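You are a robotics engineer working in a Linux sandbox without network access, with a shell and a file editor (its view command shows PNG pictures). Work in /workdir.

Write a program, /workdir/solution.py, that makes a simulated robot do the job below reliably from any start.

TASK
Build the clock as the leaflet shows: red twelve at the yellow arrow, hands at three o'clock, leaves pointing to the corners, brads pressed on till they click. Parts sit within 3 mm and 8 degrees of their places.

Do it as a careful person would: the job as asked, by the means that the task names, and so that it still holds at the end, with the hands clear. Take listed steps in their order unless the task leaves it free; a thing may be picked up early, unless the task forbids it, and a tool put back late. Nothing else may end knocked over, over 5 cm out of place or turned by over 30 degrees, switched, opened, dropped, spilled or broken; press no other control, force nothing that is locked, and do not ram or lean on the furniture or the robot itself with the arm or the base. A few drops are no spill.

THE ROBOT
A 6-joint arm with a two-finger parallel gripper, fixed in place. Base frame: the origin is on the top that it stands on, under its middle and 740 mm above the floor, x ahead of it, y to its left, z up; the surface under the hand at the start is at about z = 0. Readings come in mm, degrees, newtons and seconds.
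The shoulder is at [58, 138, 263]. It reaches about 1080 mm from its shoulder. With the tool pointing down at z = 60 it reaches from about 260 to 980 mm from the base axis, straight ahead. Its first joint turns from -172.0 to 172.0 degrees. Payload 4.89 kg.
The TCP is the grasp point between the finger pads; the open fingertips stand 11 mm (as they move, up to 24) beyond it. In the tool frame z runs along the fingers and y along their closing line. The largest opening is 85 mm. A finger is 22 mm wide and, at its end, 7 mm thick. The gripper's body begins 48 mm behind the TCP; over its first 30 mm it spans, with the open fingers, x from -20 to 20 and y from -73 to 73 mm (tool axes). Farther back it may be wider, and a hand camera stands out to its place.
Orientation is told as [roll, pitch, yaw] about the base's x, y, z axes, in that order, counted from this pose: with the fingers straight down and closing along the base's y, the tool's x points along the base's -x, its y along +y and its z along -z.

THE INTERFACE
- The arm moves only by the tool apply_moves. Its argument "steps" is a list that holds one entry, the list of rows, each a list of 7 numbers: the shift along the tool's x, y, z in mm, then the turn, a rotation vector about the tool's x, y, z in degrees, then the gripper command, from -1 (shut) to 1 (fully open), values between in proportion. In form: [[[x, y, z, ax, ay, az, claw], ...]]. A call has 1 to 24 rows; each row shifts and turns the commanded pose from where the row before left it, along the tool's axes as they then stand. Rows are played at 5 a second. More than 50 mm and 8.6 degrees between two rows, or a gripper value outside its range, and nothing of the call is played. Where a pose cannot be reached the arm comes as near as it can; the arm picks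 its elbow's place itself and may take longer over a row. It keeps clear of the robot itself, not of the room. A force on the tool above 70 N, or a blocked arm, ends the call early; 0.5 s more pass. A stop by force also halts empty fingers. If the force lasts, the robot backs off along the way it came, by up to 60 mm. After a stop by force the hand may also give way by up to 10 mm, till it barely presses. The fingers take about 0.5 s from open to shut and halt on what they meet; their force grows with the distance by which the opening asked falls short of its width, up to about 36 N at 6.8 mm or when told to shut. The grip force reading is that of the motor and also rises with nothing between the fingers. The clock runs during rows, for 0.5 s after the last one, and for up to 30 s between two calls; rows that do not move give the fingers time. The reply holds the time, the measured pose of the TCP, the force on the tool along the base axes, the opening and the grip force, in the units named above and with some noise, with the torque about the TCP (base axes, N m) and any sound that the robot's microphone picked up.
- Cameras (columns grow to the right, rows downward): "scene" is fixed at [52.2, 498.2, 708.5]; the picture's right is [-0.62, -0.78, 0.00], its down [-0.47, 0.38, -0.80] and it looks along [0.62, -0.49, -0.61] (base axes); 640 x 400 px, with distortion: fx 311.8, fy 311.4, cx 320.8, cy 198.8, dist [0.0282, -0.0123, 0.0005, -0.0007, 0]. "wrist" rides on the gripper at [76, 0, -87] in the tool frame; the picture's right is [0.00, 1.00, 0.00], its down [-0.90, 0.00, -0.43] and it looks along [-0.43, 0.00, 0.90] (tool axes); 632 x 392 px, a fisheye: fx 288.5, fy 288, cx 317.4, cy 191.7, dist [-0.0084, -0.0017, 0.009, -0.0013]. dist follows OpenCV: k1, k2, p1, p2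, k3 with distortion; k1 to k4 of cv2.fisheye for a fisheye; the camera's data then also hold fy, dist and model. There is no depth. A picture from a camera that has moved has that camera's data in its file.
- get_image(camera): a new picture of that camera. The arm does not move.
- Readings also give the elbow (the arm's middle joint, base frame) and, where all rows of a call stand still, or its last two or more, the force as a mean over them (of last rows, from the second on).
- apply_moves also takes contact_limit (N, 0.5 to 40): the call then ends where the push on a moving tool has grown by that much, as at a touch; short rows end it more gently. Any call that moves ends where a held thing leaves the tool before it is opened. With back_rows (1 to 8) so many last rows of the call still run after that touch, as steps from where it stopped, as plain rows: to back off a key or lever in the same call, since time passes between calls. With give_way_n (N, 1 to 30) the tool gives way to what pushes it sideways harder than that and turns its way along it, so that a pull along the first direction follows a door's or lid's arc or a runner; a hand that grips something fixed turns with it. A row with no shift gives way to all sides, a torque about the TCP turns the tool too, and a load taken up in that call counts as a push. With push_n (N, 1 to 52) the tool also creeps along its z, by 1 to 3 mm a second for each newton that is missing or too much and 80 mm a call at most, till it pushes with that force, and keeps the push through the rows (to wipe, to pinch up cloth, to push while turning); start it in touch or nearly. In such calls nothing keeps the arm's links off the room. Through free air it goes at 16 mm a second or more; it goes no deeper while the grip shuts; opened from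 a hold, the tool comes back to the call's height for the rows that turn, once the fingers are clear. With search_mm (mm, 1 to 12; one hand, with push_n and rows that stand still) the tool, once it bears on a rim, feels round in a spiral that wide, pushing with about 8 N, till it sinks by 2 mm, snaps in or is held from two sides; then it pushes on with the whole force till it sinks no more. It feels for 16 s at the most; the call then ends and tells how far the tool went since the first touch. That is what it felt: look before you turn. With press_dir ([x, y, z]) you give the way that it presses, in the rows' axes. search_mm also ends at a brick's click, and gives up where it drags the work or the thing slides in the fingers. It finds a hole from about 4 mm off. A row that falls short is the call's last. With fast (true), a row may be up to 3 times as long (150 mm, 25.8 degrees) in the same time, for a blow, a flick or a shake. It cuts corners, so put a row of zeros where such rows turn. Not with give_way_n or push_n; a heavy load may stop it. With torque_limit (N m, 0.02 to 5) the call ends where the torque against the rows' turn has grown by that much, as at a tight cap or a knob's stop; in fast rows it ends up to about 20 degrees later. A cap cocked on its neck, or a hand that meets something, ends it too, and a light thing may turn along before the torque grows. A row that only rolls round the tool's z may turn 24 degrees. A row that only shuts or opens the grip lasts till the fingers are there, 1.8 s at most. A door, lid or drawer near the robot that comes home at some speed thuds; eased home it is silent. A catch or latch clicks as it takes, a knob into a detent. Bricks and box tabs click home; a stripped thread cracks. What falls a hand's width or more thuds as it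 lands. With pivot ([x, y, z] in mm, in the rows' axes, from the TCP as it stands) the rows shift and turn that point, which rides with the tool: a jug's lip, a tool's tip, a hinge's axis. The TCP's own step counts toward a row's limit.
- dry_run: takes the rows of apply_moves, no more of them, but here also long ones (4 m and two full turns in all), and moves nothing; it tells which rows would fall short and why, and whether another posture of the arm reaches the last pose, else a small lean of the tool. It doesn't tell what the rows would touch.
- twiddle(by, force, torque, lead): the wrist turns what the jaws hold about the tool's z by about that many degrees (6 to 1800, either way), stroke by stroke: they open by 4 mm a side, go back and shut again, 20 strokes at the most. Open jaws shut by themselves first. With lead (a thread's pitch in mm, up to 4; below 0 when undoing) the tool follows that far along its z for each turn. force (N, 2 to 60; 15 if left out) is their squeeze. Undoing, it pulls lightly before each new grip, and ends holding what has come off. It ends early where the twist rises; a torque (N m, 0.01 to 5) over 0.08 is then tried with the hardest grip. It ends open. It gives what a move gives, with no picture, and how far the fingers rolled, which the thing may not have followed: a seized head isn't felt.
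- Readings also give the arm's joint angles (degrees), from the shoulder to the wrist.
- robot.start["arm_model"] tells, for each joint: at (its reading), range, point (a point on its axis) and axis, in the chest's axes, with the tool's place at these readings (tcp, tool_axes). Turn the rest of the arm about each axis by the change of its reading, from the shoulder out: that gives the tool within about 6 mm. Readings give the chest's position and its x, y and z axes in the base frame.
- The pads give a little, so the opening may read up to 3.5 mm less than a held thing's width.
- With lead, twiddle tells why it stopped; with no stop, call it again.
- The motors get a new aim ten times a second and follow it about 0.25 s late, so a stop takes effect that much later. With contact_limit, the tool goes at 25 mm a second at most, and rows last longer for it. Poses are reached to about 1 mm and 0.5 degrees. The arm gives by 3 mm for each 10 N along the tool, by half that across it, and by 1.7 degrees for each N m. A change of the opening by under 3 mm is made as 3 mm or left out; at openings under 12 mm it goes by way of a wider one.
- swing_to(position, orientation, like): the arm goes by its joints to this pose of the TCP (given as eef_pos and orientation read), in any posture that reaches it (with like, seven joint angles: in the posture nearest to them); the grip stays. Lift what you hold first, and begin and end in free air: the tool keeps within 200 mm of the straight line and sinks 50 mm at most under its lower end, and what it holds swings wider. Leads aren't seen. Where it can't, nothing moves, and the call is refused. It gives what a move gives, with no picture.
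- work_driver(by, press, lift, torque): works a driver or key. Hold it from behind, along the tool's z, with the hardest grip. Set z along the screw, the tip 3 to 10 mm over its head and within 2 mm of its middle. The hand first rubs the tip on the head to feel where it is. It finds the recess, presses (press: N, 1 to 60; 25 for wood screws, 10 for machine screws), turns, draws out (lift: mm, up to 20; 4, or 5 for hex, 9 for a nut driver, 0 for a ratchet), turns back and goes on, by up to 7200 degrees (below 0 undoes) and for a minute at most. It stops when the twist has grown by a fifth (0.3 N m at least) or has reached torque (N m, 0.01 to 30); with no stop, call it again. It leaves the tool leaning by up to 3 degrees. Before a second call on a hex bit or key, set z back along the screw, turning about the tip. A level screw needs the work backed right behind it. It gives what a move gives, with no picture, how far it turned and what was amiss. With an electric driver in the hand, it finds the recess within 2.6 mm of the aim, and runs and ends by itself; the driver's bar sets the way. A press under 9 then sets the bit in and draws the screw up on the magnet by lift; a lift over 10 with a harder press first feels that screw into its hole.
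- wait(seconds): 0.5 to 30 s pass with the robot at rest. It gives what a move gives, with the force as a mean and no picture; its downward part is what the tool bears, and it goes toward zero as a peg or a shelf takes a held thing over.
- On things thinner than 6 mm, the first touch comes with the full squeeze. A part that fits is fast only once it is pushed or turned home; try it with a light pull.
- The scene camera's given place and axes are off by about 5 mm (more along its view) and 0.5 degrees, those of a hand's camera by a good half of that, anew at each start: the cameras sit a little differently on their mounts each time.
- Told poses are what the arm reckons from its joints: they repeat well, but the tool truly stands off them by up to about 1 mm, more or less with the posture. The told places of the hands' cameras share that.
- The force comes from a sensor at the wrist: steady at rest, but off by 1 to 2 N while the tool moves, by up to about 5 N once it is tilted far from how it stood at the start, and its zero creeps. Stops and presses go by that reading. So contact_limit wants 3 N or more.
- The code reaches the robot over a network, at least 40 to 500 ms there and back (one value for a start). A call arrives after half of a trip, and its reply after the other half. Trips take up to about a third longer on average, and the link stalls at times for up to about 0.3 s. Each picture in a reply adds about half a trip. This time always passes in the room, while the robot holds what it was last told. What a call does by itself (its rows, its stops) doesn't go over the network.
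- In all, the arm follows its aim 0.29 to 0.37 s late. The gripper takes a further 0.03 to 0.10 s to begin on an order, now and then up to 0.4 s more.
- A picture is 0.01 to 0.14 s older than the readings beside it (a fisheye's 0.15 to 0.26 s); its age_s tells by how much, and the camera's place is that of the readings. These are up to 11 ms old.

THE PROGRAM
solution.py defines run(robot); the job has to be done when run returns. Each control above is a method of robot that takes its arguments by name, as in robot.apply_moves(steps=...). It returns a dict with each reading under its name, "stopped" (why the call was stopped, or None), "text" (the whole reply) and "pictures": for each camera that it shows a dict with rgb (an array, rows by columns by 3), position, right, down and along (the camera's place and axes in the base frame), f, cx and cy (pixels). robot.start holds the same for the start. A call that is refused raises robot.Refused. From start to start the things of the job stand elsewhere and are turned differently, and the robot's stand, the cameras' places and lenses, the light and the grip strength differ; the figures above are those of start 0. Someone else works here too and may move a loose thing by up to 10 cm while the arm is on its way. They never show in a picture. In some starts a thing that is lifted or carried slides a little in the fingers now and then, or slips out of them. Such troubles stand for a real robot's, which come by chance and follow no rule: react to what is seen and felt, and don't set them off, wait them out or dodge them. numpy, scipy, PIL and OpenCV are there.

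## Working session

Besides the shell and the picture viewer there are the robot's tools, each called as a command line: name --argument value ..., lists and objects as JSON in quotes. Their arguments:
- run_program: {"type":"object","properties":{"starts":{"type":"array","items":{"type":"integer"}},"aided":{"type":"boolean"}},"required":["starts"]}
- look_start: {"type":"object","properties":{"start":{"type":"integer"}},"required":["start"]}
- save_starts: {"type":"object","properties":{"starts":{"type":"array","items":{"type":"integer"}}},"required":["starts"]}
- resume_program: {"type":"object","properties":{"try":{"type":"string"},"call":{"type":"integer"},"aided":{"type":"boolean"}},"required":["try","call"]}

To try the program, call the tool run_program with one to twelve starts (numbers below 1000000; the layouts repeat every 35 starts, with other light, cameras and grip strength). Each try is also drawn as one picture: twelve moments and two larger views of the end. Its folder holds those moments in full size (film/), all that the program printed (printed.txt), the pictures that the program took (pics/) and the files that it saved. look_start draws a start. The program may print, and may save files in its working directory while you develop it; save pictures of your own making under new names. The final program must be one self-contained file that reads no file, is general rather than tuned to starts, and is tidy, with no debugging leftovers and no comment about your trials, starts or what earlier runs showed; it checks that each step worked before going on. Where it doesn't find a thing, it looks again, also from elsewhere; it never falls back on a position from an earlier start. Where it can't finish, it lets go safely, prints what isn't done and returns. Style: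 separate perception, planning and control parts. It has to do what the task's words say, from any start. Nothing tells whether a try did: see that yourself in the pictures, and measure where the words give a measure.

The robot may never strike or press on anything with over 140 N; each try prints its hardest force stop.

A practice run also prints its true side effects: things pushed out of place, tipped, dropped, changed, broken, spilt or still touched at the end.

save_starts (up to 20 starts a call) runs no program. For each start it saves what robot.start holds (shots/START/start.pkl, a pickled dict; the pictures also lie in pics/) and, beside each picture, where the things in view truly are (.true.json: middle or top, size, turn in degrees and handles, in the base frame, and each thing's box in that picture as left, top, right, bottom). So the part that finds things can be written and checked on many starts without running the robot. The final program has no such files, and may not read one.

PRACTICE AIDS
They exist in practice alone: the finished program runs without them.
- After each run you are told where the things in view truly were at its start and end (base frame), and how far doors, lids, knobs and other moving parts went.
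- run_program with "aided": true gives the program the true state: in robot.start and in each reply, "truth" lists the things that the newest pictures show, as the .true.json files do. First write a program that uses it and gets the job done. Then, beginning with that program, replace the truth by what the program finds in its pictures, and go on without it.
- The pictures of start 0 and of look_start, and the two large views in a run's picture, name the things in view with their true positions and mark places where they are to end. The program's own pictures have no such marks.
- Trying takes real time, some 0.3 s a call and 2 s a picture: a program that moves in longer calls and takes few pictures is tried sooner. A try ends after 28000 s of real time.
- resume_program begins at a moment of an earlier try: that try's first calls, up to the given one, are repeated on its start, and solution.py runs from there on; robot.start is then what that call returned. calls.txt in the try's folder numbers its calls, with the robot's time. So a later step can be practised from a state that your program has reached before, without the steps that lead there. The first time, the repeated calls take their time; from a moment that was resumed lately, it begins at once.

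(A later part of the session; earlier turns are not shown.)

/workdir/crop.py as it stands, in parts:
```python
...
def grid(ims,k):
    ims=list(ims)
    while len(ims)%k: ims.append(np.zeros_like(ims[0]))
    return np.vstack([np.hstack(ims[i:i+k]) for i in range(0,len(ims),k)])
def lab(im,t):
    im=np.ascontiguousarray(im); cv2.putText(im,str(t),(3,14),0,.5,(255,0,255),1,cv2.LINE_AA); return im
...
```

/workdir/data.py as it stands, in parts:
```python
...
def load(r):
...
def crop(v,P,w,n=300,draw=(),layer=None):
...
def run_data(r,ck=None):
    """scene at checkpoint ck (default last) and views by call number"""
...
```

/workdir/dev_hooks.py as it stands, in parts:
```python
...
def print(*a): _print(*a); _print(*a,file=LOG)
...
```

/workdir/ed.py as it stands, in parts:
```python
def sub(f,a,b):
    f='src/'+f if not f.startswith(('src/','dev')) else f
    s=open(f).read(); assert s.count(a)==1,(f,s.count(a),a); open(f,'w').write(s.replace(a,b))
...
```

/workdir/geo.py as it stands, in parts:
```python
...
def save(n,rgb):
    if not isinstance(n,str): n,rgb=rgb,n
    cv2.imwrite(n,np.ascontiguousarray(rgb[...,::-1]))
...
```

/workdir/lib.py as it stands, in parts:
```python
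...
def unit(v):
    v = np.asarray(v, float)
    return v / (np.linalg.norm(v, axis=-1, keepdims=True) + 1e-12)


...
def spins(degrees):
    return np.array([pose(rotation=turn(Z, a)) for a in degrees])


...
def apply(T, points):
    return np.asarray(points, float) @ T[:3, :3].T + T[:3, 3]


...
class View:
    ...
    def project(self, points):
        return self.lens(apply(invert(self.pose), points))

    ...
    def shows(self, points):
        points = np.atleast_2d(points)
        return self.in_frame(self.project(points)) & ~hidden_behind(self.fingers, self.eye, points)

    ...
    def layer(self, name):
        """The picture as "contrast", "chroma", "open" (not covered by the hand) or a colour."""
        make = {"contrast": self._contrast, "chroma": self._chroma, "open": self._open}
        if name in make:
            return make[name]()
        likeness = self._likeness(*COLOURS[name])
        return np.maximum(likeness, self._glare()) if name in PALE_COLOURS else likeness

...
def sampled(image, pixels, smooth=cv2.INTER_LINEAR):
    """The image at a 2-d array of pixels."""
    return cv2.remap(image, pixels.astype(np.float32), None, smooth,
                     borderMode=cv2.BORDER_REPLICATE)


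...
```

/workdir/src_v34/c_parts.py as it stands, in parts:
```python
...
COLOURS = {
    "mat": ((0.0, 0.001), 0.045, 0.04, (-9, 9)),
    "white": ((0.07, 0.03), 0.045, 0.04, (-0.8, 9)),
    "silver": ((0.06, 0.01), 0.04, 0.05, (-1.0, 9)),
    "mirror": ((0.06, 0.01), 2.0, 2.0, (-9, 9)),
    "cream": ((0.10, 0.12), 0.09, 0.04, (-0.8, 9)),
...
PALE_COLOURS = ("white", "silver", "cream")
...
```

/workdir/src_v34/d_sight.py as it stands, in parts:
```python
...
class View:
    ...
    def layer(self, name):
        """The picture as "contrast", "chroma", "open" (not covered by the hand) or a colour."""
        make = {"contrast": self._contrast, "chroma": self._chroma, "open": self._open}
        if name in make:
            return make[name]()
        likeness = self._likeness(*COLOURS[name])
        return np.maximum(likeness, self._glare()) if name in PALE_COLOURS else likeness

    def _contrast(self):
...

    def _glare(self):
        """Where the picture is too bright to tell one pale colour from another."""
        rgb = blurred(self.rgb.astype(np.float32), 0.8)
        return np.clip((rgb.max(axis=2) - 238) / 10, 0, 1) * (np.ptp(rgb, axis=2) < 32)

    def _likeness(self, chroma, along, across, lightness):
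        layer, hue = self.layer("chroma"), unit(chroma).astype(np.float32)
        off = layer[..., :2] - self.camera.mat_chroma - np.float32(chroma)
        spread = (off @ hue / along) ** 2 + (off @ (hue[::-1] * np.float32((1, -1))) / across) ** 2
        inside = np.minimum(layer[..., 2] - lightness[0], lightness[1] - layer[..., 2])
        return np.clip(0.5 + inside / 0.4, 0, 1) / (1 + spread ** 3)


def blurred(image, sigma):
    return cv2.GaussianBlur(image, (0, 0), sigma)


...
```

run_program --starts '[112,108,110,114,115,116,117,118]' --aided true

```text
start 112: the program ran to its end; ended at 1274 s after 851 calls; force stops 0; side effects: none; picture: runs/055_start112/film.png
truly, at the start (base frame, mm): clock plaque middle [442.0, 53.0, 35.0], turned -135.0 degrees; cream dial ring middle [283.0, -120.0, 12.0], turned -95.0 degrees; short hour hand middle [565.0, 218.0, 13.0], turned -45.0 degrees; long minute hand middle [632.0, 285.0, 12.0], turned -45.0 degrees; gold gear middle [652.0, 90.0, 14.0], turned 28.0 degrees; teal gear middle [601.0, 157.0, 14.0], turned 80.0 degrees; orange gear middle [735.0, 261.0, 14.0], turned -34.0 degrees; wooden bobbin middle [866.0, 155.0, 7.0], turned -46.0 degrees; white gear middle [762.0, 106.0, 14.0], turned 142.0 degrees; wooden bobbin middle [623.0, 227.0, 15.0], turned 153.0 degrees; red cast flower middle [315.0, -364.0, 16.0], turned 97.0 degrees; yellow cast flower middle [265.0, -296.0, 24.0], turned -132.0 degrees; red cast flower middle [336.0, -265.0, 28.0], turned -69.0 degrees; blue cast flower middle [435.0, -166.0, 28.0], turned -135.0 degrees; green leaf sprig middle [173.0, -193.0, 26.0], turned 135.0 degrees; green leaf sprig middle [374.0, -332.0, 14.0], turned -95.0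 degrees
truly, at the end (base frame, mm): clock plaque middle [401.0, 88.0, 35.0], turned -138.0 degrees; cream dial ring middle [401.0, 87.0, 32.0], turned -139.0 degrees; short hour hand middle [390.0, 79.0, 43.0], turned 132.0 degrees; long minute hand middle [416.0, 71.0, 51.0], turned -137.0 degrees; gold gear middle [508.0, 114.0, 34.0], turned 24.0 degrees; teal gear middle [433.0, 195.0, 34.0], turned 85.0 degrees; orange gear middle [464.0, 150.0, 47.0], turned -53.0 degrees; wooden bobbin middle [464.0, 150.0, 35.0], turned -53.0 degrees; white gear middle [488.0, 73.0, 47.0], turned 168.0 degrees; wooden bobbin middle [488.0, 74.0, 35.0], turned 136.0 degrees; red cast flower middle [312.0, 98.0, 30.0], turned 93.0 degrees; yellow cast flower middle [311.0, 43.0, 30.0], turned 149.0 degrees; red cast flower middle [346.0, 2.0, 30.0], turned -105.0 degrees; blue cast flower middle [402.0, -3.0, 30.0], turned -140.0 degrees; green leaf sprig middle [368.0, -53.0, 28.0], turned 177.0 degrees; green leaf sprig middle [256.0, 73.0, 28.0], turned 86.0 degrees
lower leaves: the part did not go into its seat
lower leaves: the jaws did not close on the part as planned
BUILT

start 108: the program ran to its end; ended at 900 s after 676 calls; force stops 0; side effects: none; picture: runs/055_start108/film.png
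truly, at the start (base frame, mm): clock plaque middle [443.0, 61.0, 35.0], turned -134.0 degrees; cream dial ring middle [286.0, -113.0, 12.0], turned -94.0 degrees; short hour hand middle [564.0, 228.0, 13.0], turned -44.0 degrees; long minute hand middle [631.0, 295.0, 12.0], turned -44.0 degrees; gold gear middle [685.0, 122.0, 14.0], turned 131.0 degrees; teal gear middle [619.0, 169.0, 14.0], turned -134.0 degrees; orange gear middle [801.0, 167.0, 14.0], turned 83.0 degrees; wooden bobbin middle [742.0, 103.0, 15.0], turned -138.0 degrees; white gear middle [780.0, 301.0, 14.0], turned -142.0 degrees; wooden bobbin middle [836.0, 250.0, 15.0], turned 107.0 degrees; red cast flower middle [291.0, -306.0, 28.0], turned -135.0 degrees; yellow cast flower middle [411.0, -266.0, 16.0], turned 136.0 degrees; red cast flower middle [390.0, -328.0, 16.0], turned -158.0 degrees; blue cast flower middle [438.0, -158.0, 28.0], turned -134.0 degrees; green leaf sprig middle [177.0, -187.0, 26.0], turned 136.0 degrees; green leaf sprig middle [227.0, -236.0, 26.0], turned 136.0 degrees
truly, at the end (base frame, mm): clock plaque middle [444.0, 61.0, 35.0], turned -134.0 degrees; cream dial ring middle [444.0, 61.0, 32.0], turned -135.0 degrees; short hour hand middle [434.0, 52.0, 43.0], turned 135.0 degrees; long minute hand middle [460.0, 45.0, 51.0], turned -135.0 degrees; gold gear middle [549.0, 94.0, 34.0], turned 131.0 degrees; teal gear middle [469.0, 170.0, 34.0], turned -134.0 degrees; orange gear middle [503.0, 127.0, 47.0], turned 82.0 degrees; wooden bobbin middle [502.0, 126.0, 35.0], turned -111.0 degrees; white gear middle [532.0, 52.0, 47.0], turned -172.0 degrees; wooden bobbin middle [531.0, 53.0, 35.0], turned 78.0 degrees; red cast flower middle [395.0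, -28.0, 30.0], turned -119.0 degrees; yellow cast flower middle [356.0, 10.0, 30.0], turned 122.0 degrees; red cast flower middle [354.0, 65.0, 30.0], turned -158.0 degrees; blue cast flower middle [450.0, -29.0, 30.0], turned -133.0 degrees; green leaf sprig middle [420.0, -82.0, 28.0], turned 179.0 degrees; green leaf sprig middle [302.0, 36.0, 28.0], turned 93.0 degrees
BUILT

start 110: the program ran to its end; ended at 1332 s after 838 calls; force stops 0; side effects: none; picture: runs/055_start110/film.png
truly, at the start (base frame, mm): clock plaque middle [442.0, 53.0, 35.0], turned -135.0 degrees; cream dial ring middle [283.0, -120.0, 12.0], turned -95.0 degrees; short hour hand middle [565.0, 218.0, 13.0], turned -45.0 degrees; long minute hand middle [632.0, 285.0, 12.0], turned -45.0 degrees; gold gear middle [682.0, 95.0, 14.0], turned -135.0 degrees; teal gear middle [610.0, 147.0, 14.0], turned -55.0 degrees; orange gear middle [779.0, 153.0, 14.0], turned 36.0 degrees; wooden bobbin middle [765.0, 344.0, 7.0], turned -43.0 degrees; white gear middle [878.0, 163.0, 6.0], turned -150.0 degrees; wooden bobbin middle [726.0, 97.0, 15.0], turned 142.0 degrees; red cast flower middle [385.0, -216.0, 28.0], turned -135.0 degrees; yellow cast flower middle [264.0, -341.0, 24.0], turned 88.0 degrees; red cast flower middle [381.0, -342.0, 16.0], turned 171.0 degrees; blue cast flower middle [435.0, -166.0, 28.0], turned -135.0 degrees; green leaf sprig middle [173.0, -193.0, 26.0], turned 135.0 degrees; green leaf sprig middle [212.0, -294.0, 22.0], turned -44.0 degrees
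truly, at the end (base frame, mm): clock plaque middle [442.0, 53.0, 35.0], turned -135.0 degrees; cream dial ring middle [442.0, 53.0, 32.0], turned -136.0 degrees; short hour hand middle [433.0, 44.0, 43.0], turned 136.0 degrees; long minute hand middle [459.0, 37.0, 51.0], turned -135.0 degrees; gold gear middle [547.0, 85.0, 34.0], turned -135.0 degrees; teal gear middle [469.0, 161.0, 34.0], turned -56.0 degrees; orange gear middle [503.0, 118.0, 47.0], turned 36.0 degrees; wooden bobbin middle [502.0, 118.0, 35.0], turned -80.0 degrees; white gear middle [530.0, 43.0, 47.0], turned -166.0 degrees; red cast flower middle [393.0, -36.0, 30.0], turned -135.0 degrees; yellow cast flower middle [354.0, 2.0, 30.0], turned 149.0 degrees; red cast flower middle [352.0, 59.0, 30.0], turned 155.0 degrees; blue cast flower middle [448.0, -37.0, 30.0], turned -135.0 degrees; green leaf sprig middle [417.0, -89.0, 28.0], turned 179.0 degrees; green leaf sprig middle [300.0, 29.0, 28.0], turned 92.0 degrees; silver brad middle [530.0, 43.0, 60.0], turned -165.0 degrees
dial ring: the part has slipped out of the fingers
BUILT

start 114: the program ran to its end; ended at 1544 s after 949 calls; force stops 0; side effects: none; picture: runs/055_start114/film.png
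truly, at the start (base frame, mm): clock plaque middle [513.0, 124.0, 35.0], turned -135.0 degrees; cream dial ring middle [354.0, -50.0, 12.0], turned -95.0 degrees; short hour hand middle [635.0, 289.0, 12.0], turned -45.0 degrees; long minute hand middle [702.0, 356.0, 12.0], turned -45.0 degrees; gold gear middle [753.0, 166.0, 14.0], turned -135.0 degrees; teal gear middle [657.0, 275.0, 15.0], turned 41.0 degrees; orange gear middle [856.0, 394.0, 11.0], turned 17.0 degrees; wooden bobbin middle [788.0, 253.0, 15.0], turned 176.0 degrees; white gear middle [916.0, 266.0, 14.0], turned 105.0 degrees; wooden bobbin middle [740.0, 343.0, 15.0], turned 150.0 degrees; red cast flower middle [425.0, -272.0, 16.0], turned -160.0 degrees; yellow cast flower middle [272.0, -227.0, 24.0], turned -51.0 degrees; red cast flower middle [302.0, -307.0, 16.0], turned -149.0 degrees; blue cast flower middle [506.0, -96.0, 28.0], turned -135.0 degrees; green leaf sprig middle [244.0, -122.0, 26.0], turned 135.0 degrees; green leaf sprig middle [494.0, -213.0, 14.0], turned 117.0 degrees
truly, at the end (base frame, mm): clock plaque middle [513.0, 124.0, 35.0], turned -135.0 degrees; cream dial ring middle [514.0, 123.0, 32.0], turned -135.0 degrees; short hour hand middle [503.0, 114.0, 43.0], turned 136.0 degrees; long minute hand middle [529.0, 108.0, 51.0], turned -135.0 degrees; gold gear middle [618.0, 157.0, 34.0], turned -135.0 degrees; teal gear middle [539.0, 233.0, 34.0], turned 39.0 degrees; orange gear middle [573.0, 189.0, 47.0], turned -26.0 degrees; white gear middle [601.0, 114.0, 47.0], turned 90.0 degrees; wooden bobbin middle [572.0, 189.0, 35.0], turned 130.0 degrees; red cast flower middle [464.0, 35.0, 30.0], turned -117.0 degrees; yellow cast flower middle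 [425.0, 74.0, 30.0], turned 57.0 degrees; red cast flower middle [424.0, 129.0, 30.0], turned 59.0 degrees; blue cast flower middle [519.0, 34.0, 30.0], turned -90.0 degrees; green leaf sprig middle [488.0, -20.0, 28.0], turned 180.0 degrees; green leaf sprig middle [370.0, 100.0, 28.0], turned 91.0 degrees; silver brad middle [600.0, 114.0, 60.0], turned -123.0 degrees
brad of the white gear: the part has slipped out of the fingers
lower leaves: the part is not in its seat
lower leaves: the part does not seem to lie as it did
BUILT

start 115: the program ran to its end; ended at 1789 s after 877 calls; force stops 0; side effects: none; picture: runs/055_start115/film.png
truly, at the start (base frame, mm): clock plaque middle [450.0, -275.0, 35.0], turned -180.0 degrees; cream dial ring middle [215.0, -285.0, 12.0], turned -140.0 degrees; short hour hand middle [654.0, -245.0, 13.0], turned -90.0 degrees; long minute hand middle [748.0, -245.0, 12.0], turned -90.0 degrees; gold gear middle [650.0, -415.0, 14.0], turned -180.0 degrees; teal gear middle [673.0, -283.0, 14.0], turned -175.0 degrees; orange gear middle [879.0, -446.0, 12.0], turned 35.0 degrees; white gear middle [798.0, -271.0, 14.0], turned 106.0 degrees; red cast flower middle [203.0, -490.0, 13.0], turned 123.0 degrees; yellow cast flower middle [66.0, -527.0, 16.0], turned 153.0 degrees; red cast flower middle [32.0, -509.0, 16.0], turned -76.0 degrees; blue cast flower middle [339.0, -436.0, 24.0], turned -22.0 degrees; green leaf sprig middle [86.0, -259.0, 26.0], turned 90.0 degrees; green leaf sprig middle [105.0, -532.0, 14.0], turned -70.0 degrees; silver brad middle [538.0, -427.0, 14.0], turned -142.0 degrees; silver brad middle [492.0, -391.0, 14.0], turned -30.0 degrees
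truly, at the end (base frame, mm): 
dial ring: the part is not in its seat
dial ring: the part is not in its seat
dial ring: the part is not in its seat
dial ring: the part is not in its seat
dial ring: the part is not in its seat
dial ring: the part is not in its seat
dial ring: the part has slipped out of the fingers
dial ring: there is no way to grip the part
dial ring: the part is not in its seat
dial ring: there is no way to grip the part
dial ring: there is no way to grip the part
FAILED no loose dial ring is to be found

start 116: the program ran to its end; ended at 1122 s after 722 calls; force stops 0; side effects: none; picture: runs/055_start116/film.png
truly, at the start (base frame, mm): clock plaque middle [477.0, 88.0, 35.0], turned -135.0 degrees; cream dial ring middle [318.0, -85.0, 12.0], turned -95.0 degrees; short hour hand middle [600.0, 253.0, 13.0], turned -45.0 degrees; long minute hand middle [667.0, 320.0, 12.0], turned -45.0 degrees; gold gear middle [719.0, 144.0, 14.0], turned 103.0 degrees; teal gear middle [654.0, 194.0, 14.0], turned -135.0 degrees; orange gear middle [760.0, 303.0, 14.0], turned 134.0 degrees; wooden bobbin middle [829.0, 216.0, 15.0], turned -49.0 degrees; white gear middle [843.0, 337.0, 11.0], turned -43.0 degrees; red cast flower middle [327.0, -354.0, 10.0], turned 149.0 degrees; yellow cast flower middle [522.0, -262.0, 10.0], turned 56.0 degrees; red cast flower middle [387.0, -316.0, 16.0], turned -10.0 degrees; blue cast flower middle [470.0, -131.0, 28.0], turned -135.0 degrees; green leaf sprig middle [209.0, -158.0, 26.0], turned 135.0 degrees; green leaf sprig middle [258.0, -207.0, 26.0], turned 135.0 degrees; silver brad middle [668.0, 67.0, 14.0], turned -135.0 degrees
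truly, at the end (base frame, mm): clock plaque middle [478.0, 89.0, 35.0], turned -135.0 degrees; cream dial ring middle [477.0, 88.0, 32.0], turned -136.0 degrees; short hour hand middle [468.0, 79.0, 43.0], turned 136.0 degrees; long minute hand middle [493.0, 72.0, 51.0], turned -136.0 degrees; gold gear middle [583.0, 121.0, 34.0], turned 105.0 degrees; teal gear middle [504.0, 197.0, 34.0], turned -120.0 degrees; orange gear middle [537.0, 153.0, 47.0], turned 115.0 degrees; white gear middle [565.0, 79.0, 47.0], turned -74.0 degrees; red cast flower middle [327.0, -354.0, 10.0], turned 149.0 degrees; yellow cast flower middle [563.0, -315.0, 10.0], turned 93.0 degrees; red cast flower middle [429.0, 0.0, 30.0], turned 35.0 degrees; blue cast flower middle [484.0, -2.0, 30.0], turned -150.0 degrees; green leaf sprig middle [209.0, -158.0, 26.0], turned 135.0 degrees; green leaf sprig middle [258.0, -207.0, 26.0], turned 135.0 degrees; silver brad middle [504.0, 197.0, 47.0], turned -119.0 degrees; silver brad middle [538.0, 153.0, 60.0], turned 99.0 degrees
minute hand: the part has slipped out of the fingers
yellow flower: there is no way to grip the part
yellow flower: there is no way to grip the part
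yellow flower: there is no way to grip the part
yellow flower: there is no way to grip the part
yellow flower: there is no way to grip the part
yellow flower: there is no way to grip the part
yellow flower: there is no way to grip the part
yellow flower: there is no way to grip the part
yellow flower: there is no way to grip the part
yellow flower: there is no way to grip the part
yellow flower: there is no way to grip the part
yellow flower: there is no way to grip the part
yellow flower: there is no way to grip the part
yellow flower: there is no way to grip the part
FAILED the yellow flower could not be put in place

start 117: the program ran to its end; ended at 1229 s after 762 calls; force stops 0; side effects: none; picture: runs/055_start117/film.png
truly, at the start (base frame, mm): clock plaque middle [442.0, 53.0, 35.0], turned -135.0 degrees; cream dial ring middle [283.0, -120.0, 12.0], turned -95.0 degrees; short hour hand middle [565.0, 218.0, 13.0], turned -45.0 degrees; long minute hand middle [631.0, 285.0, 12.0], turned -45.0 degrees; gold gear middle [682.0, 95.0, 14.0], turned -135.0 degrees; teal gear middle [588.0, 163.0, 14.0], turned -97.0 degrees; orange gear middle [840.0, 194.0, 14.0], turned -107.0 degrees; wooden bobbin middle [718.0, 228.0, 15.0], turned -43.0 degrees; white gear middle [665.0, 203.0, 14.0], turned 46.0 degrees; wooden bobbin middle [776.0, 268.0, 15.0], turned 48.0 degrees; red cast flower middle [392.0, -315.0, 16.0], turned 55.0 degrees; yellow cast flower middle [286.0, -315.0, 28.0], turned -135.0 degrees; red cast flower middle [206.0, -301.0, 24.0], turned 136.0 degrees; blue cast flower middle [435.0, -166.0, 28.0], turned -135.0 degrees; green leaf sprig middle [173.0, -193.0, 26.0], turned 135.0 degrees; green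 leaf sprig middle [320.0, -387.0, 14.0], turned 89.0 degrees
truly, at the end (base frame, mm): clock plaque middle [442.0, 53.0, 35.0], turned -135.0 degrees; cream dial ring middle [442.0, 53.0, 32.0], turned -137.0 degrees; short hour hand middle [432.0, 44.0, 43.0], turned 136.0 degrees; long minute hand middle [458.0, 36.0, 51.0], turned -135.0 degrees; gold gear middle [548.0, 85.0, 34.0], turned -135.0 degrees; teal gear middle [469.0, 161.0, 34.0], turned -97.0 degrees; orange gear middle [502.0, 118.0, 47.0], turned -111.0 degrees; wooden bobbin middle [530.0, 43.0, 35.0], turned -85.0 degrees; white gear middle [530.0, 43.0, 47.0], turned 31.0 degrees; wooden bobbin middle [502.0, 118.0, 35.0], turned 21.0 degrees; red cast flower middle [351.0, 58.0, 30.0], turned 38.0 degrees; yellow cast flower middle [353.0, 2.0, 30.0], turned -149.0 degrees; red cast flower middle [392.0, -36.0, 30.0], turned -165.0 degrees; blue cast flower middle [447.0, -37.0, 30.0], turned -135.0 degrees; green leaf sprig middle [418.0, -90.0, 28.0], turned -179.0 degrees; green leaf sprig middle [299.0, 29.0, 28.0], turned 93.0 degrees
BUILT

start 118: the program ran to its end; ended at 940 s after 726 calls; force stops 0; side effects: none; picture: runs/055_start118/film.png
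truly, at the start (base frame, mm): clock plaque middle [442.0, 53.0, 35.0], turned -135.0 degrees; cream dial ring middle [283.0, -120.0, 12.0], turned -95.0 degrees; short hour hand middle [565.0, 218.0, 13.0], turned -45.0 degrees; long minute hand middle [632.0, 285.0, 12.0], turned -45.0 degrees; gold gear middle [682.0, 95.0, 14.0], turned -135.0 degrees; teal gear middle [619.0, 159.0, 14.0], turned -135.0 degrees; orange gear middle [784.0, 119.0, 14.0], turned 170.0 degrees; wooden bobbin middle [632.0, 230.0, 15.0], turned -49.0 degrees; white gear middle [834.0, 254.0, 14.0], turned 22.0 degrees; wooden bobbin middle [683.0, 284.0, 15.0], turned -19.0 degrees; red cast flower middle [385.0, -216.0, 28.0], turned -135.0 degrees; yellow cast flower middle [290.0, -381.0, 14.0], turned 50.0 degrees; red cast flower middle [349.0, -295.0, 24.0], turned 50.0 degrees; blue cast flower middle [435.0, -166.0, 28.0], turned -135.0 degrees; green leaf sprig middle [173.0, -193.0, 26.0], turned 135.0 degrees; green leaf sprig middle [181.0, -322.0, 12.0], turned -112.0 degrees
truly, at the end (base frame, mm): clock plaque middle [442.0, 53.0, 35.0], turned -135.0 degrees; cream dial ring middle [443.0, 53.0, 32.0], turned -136.0 degrees; short hour hand middle [432.0, 43.0, 43.0], turned 135.0 degrees; long minute hand middle [458.0, 37.0, 51.0], turned -134.0 degrees; gold gear middle [548.0, 85.0, 34.0], turned -135.0 degrees; teal gear middle [468.0, 161.0, 34.0], turned -135.0 degrees; orange gear middle [502.0, 117.0, 47.0], turned 170.0 degrees; wooden bobbin middle [530.0, 42.0, 35.0], turned -83.0 degrees; white gear middle [530.0, 43.0, 47.0], turned -7.0 degrees; wooden bobbin middle [502.0, 117.0, 35.0], turned -24.0 degrees; red cast flower middle [393.0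, -36.0, 30.0], turned -136.0 degrees; yellow cast flower middle [355.0, 2.0, 30.0], turned -172.0 degrees; red cast flower middle [353.0, 58.0, 30.0], turned 32.0 degrees; blue cast flower middle [448.0, -38.0, 30.0], turned -135.0 degrees; green leaf sprig middle [418.0, -90.0, 28.0], turned 179.0 degrees; green leaf sprig middle [299.0, 29.0, 28.0], turned 92.0 degrees
BUILT
```

```bash
cd /workdir; head -75 runs/055_start115/log.txt | cut -c1-220
```

```text
== #100 dial ring t=168 cpu=107/248MB
    104 take dial ring [ 215.47 -284.43    8.2 ] 0.0 w 20 5.5 tilt 0.0 0.09 tip [-26.    45.03   2.5 ] short 5.38
    110 measure 0.85 [-0.1  -0.01  0.  ] 0.0
    110 measured [-0.4   0.04 -0.2 ] [-0.  0. -0.] T:[-0.1 -0.6 -0. ] yaw-0.0 tilt 0/0
    112 grip 18.6 31.7 [-0.51  0.01  0.4 ]
    116 plaque 0.84 [-0.24 -0.14  0.  ] 
    119 plaque 0.81 [0.26 0.19 0.  ] 
    119 before T:[-0.4  0.2  0.1] yaw-0.3 tilt 0/0
    119 in hand 0.41 0.42 [0.64 0.33 0.  ] -0.0 [0.55 0.25 0.61] [ 0.   -0.11 -0.  ]
    119 after  T:[ 0.2 -0.1  0.1] yaw-0.3 tilt 0/0
    121 above [-0.02  0.49]
    122 height 6.19 5.78 [0.2 0.6 1.4]
    125 plaque 0.83 [-0.27 -0.1   0.  ] 
    125 on seat 0.3 [ 1.76  1.98 -1.85] [ 0.41  0.57 -0.99]
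    132 plaque 0.8 [ 0.27 -0.02  0.  ] 
    132 on seat 0.53 [ 2.09 -0.28  0.19] [-0.15 -2.83 -2.02]
    132 seated T:[-2.8 -0.2 -0.2] yaw+1.9 tilt 0/3 T:[-0.5 -0.5  0. ] yaw-0.1 tilt 0/0
dial ring: the part is not in its seat
    139 plaque 0.8 [-0.07 -0.22  0.  ] 
    139 on seat 0.47 [-1.69 -0.12 -2.22] [ 0.12 -0.42  0.95]
    145 plaque 0.82 [-0.03  0.19  0.  ] 
    145 on seat 0.45 [-0.44 -0.75 -1.25] [0.86 1.33 0.93]
    145 seated T:[0.1 0.3 1.3] yaw-1.0 tilt 0/2 T:[-0.4 -0.4  0. ] yaw-0.1 tilt 0/0
dial ring: the part is not in its seat
    176 plaque 0.82 [-0.22 -0.08  0.  ] 
    176 on seat 0.43 [-0.15 -0.5   1.98] [ 1.53 -1.35 -1.12]
    182 plaque 0.8 [ 0.46 -0.03  0.  ] 
    182 on seat 0.59 [-0.    0.07  0.15] [0.27 0.3  0.89]
    182 seated T:[-0.6 -0.4 -0.1] yaw-1.0 tilt 0/0 T:[-0.6 -0.3  0. ] yaw-0.1 tilt 0/0
dial ring: the part is not in its seat
    272 plaque 0.79 [-0.15  0.28  0.  ] 
    272 on seat 0.59 [0.04 0.09 0.12] [0.16 0.26 0.05]
    278 plaque 0.79 [ 0.16 -0.17  0.  ] 
    278 on seat 0.54 [0.03 0.05 0.06] [0.2  0.4  0.08]
    278 seated T:[-0.6 -0.5 -0. ] yaw-0.2 tilt 0/0 T:[-0.6 -0.4  0. ] yaw-0.1 tilt 0/0
dial ring: the part is not in its seat
    285 plaque 0.78 [-0.18  0.19  0.  ] 
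    285 on seat 0.44 [ 0.2  -0.04  0.21] [-0.08  0.08  0.92]
    291 plaque 0.79 [0.12 0.05 0.  ] 
    291 on seat 0.44 [ 0.13 -0.02  0.12] [-0.06  0.02 -0.04]
    291 seated T:[-0.7 -0.7 -0.1] yaw+0.0 tilt 0/0 T:[-0.6 -0.7  0. ] yaw-0.0 tilt 0/0
dial ring: the part is not in its seat
    310 plaque 0.79 [ 0.12 -0.15  0.  ] 
    310 on seat 0.6 [ 2.66 -0.29 -0.65] [-0.19 -1.65 -2.12]
    316 plaque 0.81 [0.03 0.04 0.  ] 
    316 on seat 0.35 [ 0.02 -0.02  0.12] [ 0.02  0.02 -0.09]
    316 seated T:[-0.7 -0.5 -0.1] yaw+0.0 tilt 0/0 T:[-0.7 -0.6  0. ] yaw-0.1 tilt 0/0
dial ring: the part is not in its seat
    426 take bobbin [ 718.54 -506.02   12.97] 180.0 w 16 5.5 tilt 6.0 6.0 tip [0.18 0.32 9.98] short 0.0
    431 measure 1.02 [-0.76 -1.25 -1.51] 0.0
    431 gap -1.53
    431 measured [-0.76 -1.25 -1.51] [0. 0. 0.] T:[0.2 0.3 2. ] yaw+0.0 tilt 0/180
    434 grip 16.0 31.8 [ 0.37  0.55 -0.45]
   #437  [711.1, -465.3, 95.7] F [0.7, -0.5, 1.9] op 0.0 25.8 {'stopped in row 5': 'the held thing left the tool; the commanded pose is now the measured one'}
dial ring: the part has slipped out of the fingers
dial ring: there is no way to grip the part
    518 plaque 0.79 [-0.19 -0.14  0.  ] 
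    518 on seat 0.68 [ 2.15  1.29 -0.91] [ 0.85 -1.94 -2.13]
    525 plaque 0.78 [-0.08  0.03  0.  ] 
    525 on seat 0.44 [0.12 0.   0.03] [ 0.13  0.07 -0.12]
    525 seated T:[-0.6 -0.5 -0. ] yaw-0.0 tilt 0/0 T:[-0.4 -0.5  0. ] yaw-0.1 tilt 0/0
dial ring: the part is not in its seat
dial ring: there is no way to grip the part
dial ring: there is no way to grip the part
    765 on seat 0.46 [0.3  0.1  0.15] [0.13 0.22 1.  ]
FAILED no loose dial ring is to be found
== #875 end t=1786 cpu=892/359MB
```

View /workdir/runs/055_start115/film.png

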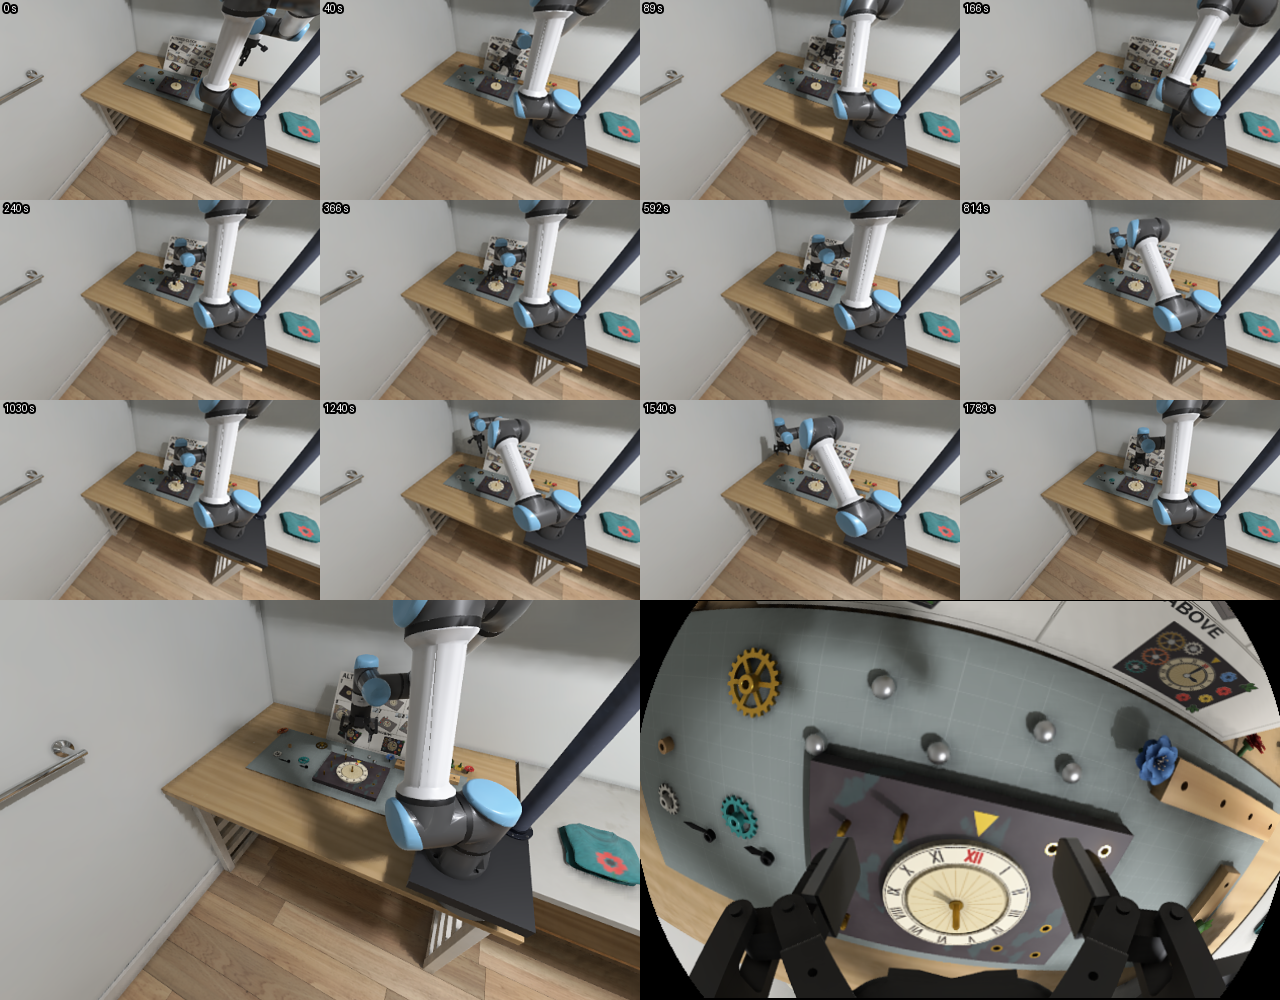

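```bash
cd /workdir && sed -n 1,32p src/c_parts.py; cat > t_b.py <<'EOF'
import lib; lib.note=lambda *a:None
from data import *
S,V=run_data('055_start115',100)
ims=[]
for n in (125,129,132,288,291):
    if n not in V.numbers: continue
    v=V[n]; ims+=[lab(crop(v,S.plaque[:3,3],170,240),str(n)),crop(v,S.plaque[:3,3],170,240,layer=['cream'])]
save('v/a.png',grid(ims,4))
import glob
for r in sorted(glob.glob('runs/05[045]_*'))+sorted(glob.glob('runs/04[89]_*')):
    r=r[5:]
    C,L=pickle.load(open(f'runs/{r}/ck.pkl','rb')); ks=sorted(C)
    S,V=run_data(r,ks[0])
    if len(ks)<2: continue
    n=max(k for k in V.numbers if k<min(ks[1],ks[0]+35)); v=V[n]
    P=apply(S.plaque,spins(range(0,360,2))[:,:3,0]*53+8*Z); P=P[v.shows(P)]
    ch=sampled(v.layer('chroma'),v.project(P)[None])[0]; good=ch[:,2]>np.percentile(ch[:,2],40)
    print(r,n,S.camera.mat_chroma,np.median(ch[good],0)-(*S.camera.mat_chroma,0),np.median(sampled(v.rgb,v.project(P)[None])[0][good],0),np.median(sampled(v.layer('cream'),v.project(P)[None])[0][good]).round(2))
EOF
OMP_NUM_THREADS=1 python3 t_b.py
```

```text
# ======================================================================================
# The kit: what its parts look like, where they are held and where they belong.
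# A part's z runs along its bore or stem, from the face that it rests on when in place.
# ======================================================================================

# Log-chroma against the mat, its spread along and across the hue, and the log-lightness.
COLOURS = {
    "mat": ((0.0, 0.001), 0.045, 0.04, (-9, 9)),
    "white": ((0.07, 0.03), 0.045, 0.04, (-0.8, 9)),
    "silver": ((0.06, 0.01), 0.04, 0.05, (-1.0, 9)),
    "mirror": ((0.06, 0.01), 2.0, 2.0, (-9, 9)),
    "cream": ((0.10, 0.12), 0.09, 0.04, (-0.8, 9)),
    "black": ((0.06, 0.06), 0.35, 0.2, (-9, -0.8)),
    "wood": ((0.26, 0.32), 0.16, 0.06, (-9, 9)),
    "teal": ((-0.68, 0.0), 0.38, 0.14, (-9, 9)),
    "gold": ((0.28, 0.84), 0.36, 0.09, (-9, 9)),
    "orange": ((0.64, 0.59), 0.33, 0.1, (-9, 9)),
    "red": ((1.05, 0.1), 0.58, 0.2, (-9, 9)),
    "yellow": ((0.22, 0.95), 0.45, 0.13, (-9, 9)),
    "blue": ((-0.3, -0.37), 0.28, 0.13, (-9, 9)),
    "green": ((-0.37, 0.72), 0.48, 0.24, (-9, 9)),
}
PALE_COLOURS = ("white", "silver", "cream")

BORE = 3.7
STEM = 14.0


def tube(inner, outer, bottom, top, sides=24):
    return lathe([(inner, bottom), (outer, bottom), (outer, top), (inner, top), (inner, bottom)],
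                 sides)

050_start63 100 [0.01 0.1 ] [0.08 0.08 0.57] [230. 212. 175.] 0.95
050_start67 105 [-0.05  0.07] [0.09 0.08 0.57] [178.5 172.5 149. ] 0.96
050_start72 108 [-0.06  0.02] [0.09 0.08 0.53] [218.5 210.  188.5] 0.96
050_start74 106 [-0.06  0.04] [0.1  0.09 0.75] [166.  159.5 140. ] 0.98
050_start76 103 [-0.04  0.09] [0.09 0.09 0.89] [182.5 173.  144. ] 0.98
050_start85 104 [-0.02  0.06] [0.09 0.08 0.86] [216. 202. 174.] 0.98
050_start91 104 [-0.07  0.04] [0.09 0.09 0.44] [164. 159. 139.] 0.99
050_start99 114 [-0.02  0.1 ] [0.07 0.07 0.65] [211.  198.5 167. ] 0.87
054_start105 102 [-0.1   0.04] [0.1  0.08 0.62] [180. 180. 159.] 0.94
054_start106 100 [-0.07  0.08] [0.09 0.08 0.57] [166. 161. 138.] 0.95
054_start108 101 [-0.01  0.14] [0.08 0.08 0.61] [226. 210. 169.] 0.93
054_start110 98 [-0.06  0.04] [0.1  0.09 0.59] [192. 184. 162.] 0.97
054_start113 103 [0.   0.11] [0.07 0.07 0.54] [211.5 201.  169.5] 0.83
054_start85 101 [-0.02  0.06] [0.09 0.08 0.87] [197. 181. 155.] 0.98
054_start99 104 [-0.02  0.1 ] [0.04 0.01 0.83] [250. 246. 219.] 0.71
055_start108 103 [-0.01  0.14] [0.08 0.08 0.61] [249.5 231.  186. ] 0.84
055_start110 110 [-0.06  0.04] [-0.03 -0.03 -0.42] [62. 62. 63.] 0.01
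055_start112 131 [-0.04  0.03] [0.09 0.08 0.67] [192.  183.  164.5] 0.93
055_start114 110 [-0.07  0.06] [0.08 0.07 0.64] [239. 238. 208.] 0.84
055_start115 132 [0.31 0.2 ] [-0.17  0.07  0.57] [255.  222.5 169. ] 0.0
055_start116 113 [-0.04  0.07] [0.09 0.08 0.57] [196. 187. 160.] 0.97
055_start117 104 [-0.07  0.04] [0.1  0.08 0.55] [198. 192. 169.] 0.96
055_start118 105 [-0.04  0.07] [0.09 0.08 0.55] [192. 183. 156.] 0.95
048_start22 100 [-0.05  0.07] [0.09 0.08 0.51] [200.  191.  164.5] 0.96
048_start23 112 [-0.06  0.04] [0.07 0.06 0.58] [243. 241. 217.] 0.76
048_start24 120 [0.02 0.12] [-0.02  0.03  0.58] [255.  255.  219.5] 0.03
048_start25 106 [-0.05  0.06] [0.09 0.07 0.64] [225. 216. 188.] 0.91
048_start26 113 [-0.06  0.07] [0.08 0.05 0.6 ] [244. 240. 214.] 0.65
049_start27 104 [-0.08  0.06] [0.08 0.06 0.63] [205. 204. 179.] 0.7
049_start29 98 [-0.01  0.16] [0.07 0.06 0.91] [241. 227. 182.] 0.77
049_start30 101 [0.03 0.12] [0.09 0.09 0.54] [156.5 138.5 110.5] 0.97Traceback (most recent call last):
  File "/workdir/t_b.py", line 17, in <module>
    ch=sampled(v.layer('chroma'),v.project(P)[None])[0]; good=ch[:,2]>np.percentile(ch[:,2],40)
       ~~~~~~~^^^^^^^^^^^^^^^^^^^^^^^^^^^^^^^^^^^^^^
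  File "/workdir/lib.py", line 607, in sampled
    return cv2.remap(image, pixels.astype(np.float32), None, smooth,
           ~~~~~~~~~^^^^^^^^^^^^^^^^^^^^^^^^^^^^^^^^^^^^^^^^^^^^^^^^
                     borderMode=cv2.BORDER_REPLICATE)
                     ^^^^^^^^^^^^^^^^^^^^^^^^^^^^^^^^
cv2.error: OpenCV(4.12.0) /io/opencv/modules/imgproc/src/imgwarp.cpp:1703: error: (-215:Assertion failed) !_map1.empty() in function 'remap'
```

View /workdir/v/a.png

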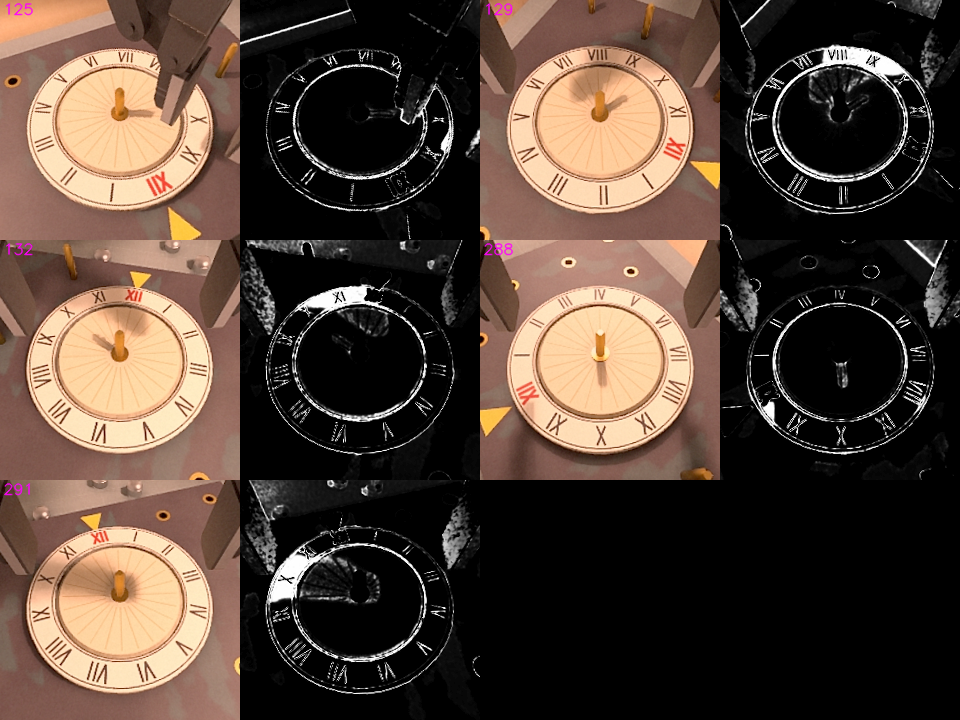

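```bash
cd /workdir && cat > /tmp/e.py <<'EOF'
from ed import sub
sub('src/d_sight.py','''        if name in make:
            return make[name]()
        likeness = self._likeness(*COLOURS[name])
        return np.maximum(likeness, self._glare()) if name in PALE_COLOURS else likeness
''','''        return make[name]() if name in make else self._likeness(*COLOURS[name])
''')
sub('src/d_sight.py','''    def _glare(self):
        """Where the picture is too bright to tell one pale colour from another."""
        rgb = blurred(self.rgb.astype(np.float32), 0.8)
        return np.clip((rgb.max(axis=2) - 238) / 10, 0, 1) * (np.ptp(rgb, axis=2) < 32)

    def _likeness(self, chroma, along, across, lightness):
        layer, hue = self.layer("chroma"), unit(chroma).astype(np.float32)
        off = layer[..., :2] - self.camera.mat_chroma - np.float32(chroma)
''','''    def _likeness(self, chroma, along, across, lightness):
        """A channel that is overexposed may be up to a half brighter than it shows."""
        layer, hue = self.layer("chroma"), unit(chroma).astype(np.float32)
        off = layer[..., :2] - self.camera.mat_chroma - np.float32(chroma)
        excess = np.dstack([off[..., 0], 0 * off[..., 0], -off[..., 1]])
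        clipped = np.clip((blurred(self.rgb.astype(np.float32), 0.8) - 238) / 10, 0, 1)
        off -= np.diff(clipped * np.minimum(excess.max(axis=2, keepdims=True) - excess, 0.4))
''')
sub('src/c_parts.py','''PALE_COLOURS = ("white", "silver", "cream")
''','')
EOF
PYTHONPATH=. python3 /tmp/e.py; ./build.sh; sed -i 's/for r in sorted(glob.glob(.runs\/05\[045\]_\*.))+sorted(glob.glob(.runs\/04\[89\]_\*.)):/for r in ["runs\/"+x for x in "054_start99 055_start108 055_start115 048_start23 048_start24 048_start26 049_start27 049_start29".split()]:/' t_b.py; OMP_NUM_THREADS=1 python3 t_b.py;  sed -n '/^== .* yellow/,/^FAILED/p' runs/055_start116/log.txt | cut -c1-200
```

```text
054_start99 104 [-0.02  0.1 ] [0.04 0.01 0.83] [250. 246. 219.] 0.64
055_start108 103 [-0.01  0.14] [0.08 0.08 0.61] [249.5 231.  186. ] 0.89
055_start115 132 [0.31 0.2 ] [-0.17  0.07  0.57] [255.  222.5 169. ] 0.02
048_start23 112 [-0.06  0.04] [0.07 0.06 0.58] [243. 241. 217.] 0.93
048_start24 120 [0.02 0.12] [-0.02  0.03  0.58] [255.  255.  219.5] 1.0
048_start26 113 [-0.06  0.07] [0.08 0.05 0.6 ] [244. 240. 214.] 0.15
049_start27 104 [-0.08  0.06] [0.08 0.06 0.63] [205. 204. 179.] 0.7
049_start29 98 [-0.01  0.16] [0.07 0.06 0.91] [241. 227. 182.] 0.38
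== #601 yellow flower t=842 cpu=147/302MB
    609 shove [ 492.45 -250.     23.55] [ 515.95 -290.7    23.55] [ 516.1 -289.4   22.9]
    625 shove [ 516.3  -275.02   26.25] [ 539.8  -315.72   26.25] [ 539.7 -315.2   26.3]
yellow flower: there is no way to grip the part
yellow flower: there is no way to grip the part
yellow flower: there is no way to grip the part
yellow flower: there is no way to grip the part
yellow flower: there is no way to grip the part
yellow flower: there is no way to grip the part
yellow flower: there is no way to grip the part
yellow flower: there is no way to grip the part
yellow flower: there is no way to grip the part
yellow flower: there is no way to grip the part
yellow flower: there is no way to grip the part
yellow flower: there is no way to grip the part
yellow flower: there is no way to grip the part
yellow flower: there is no way to grip the part
FAILED the yellow flower could not be put in place
```

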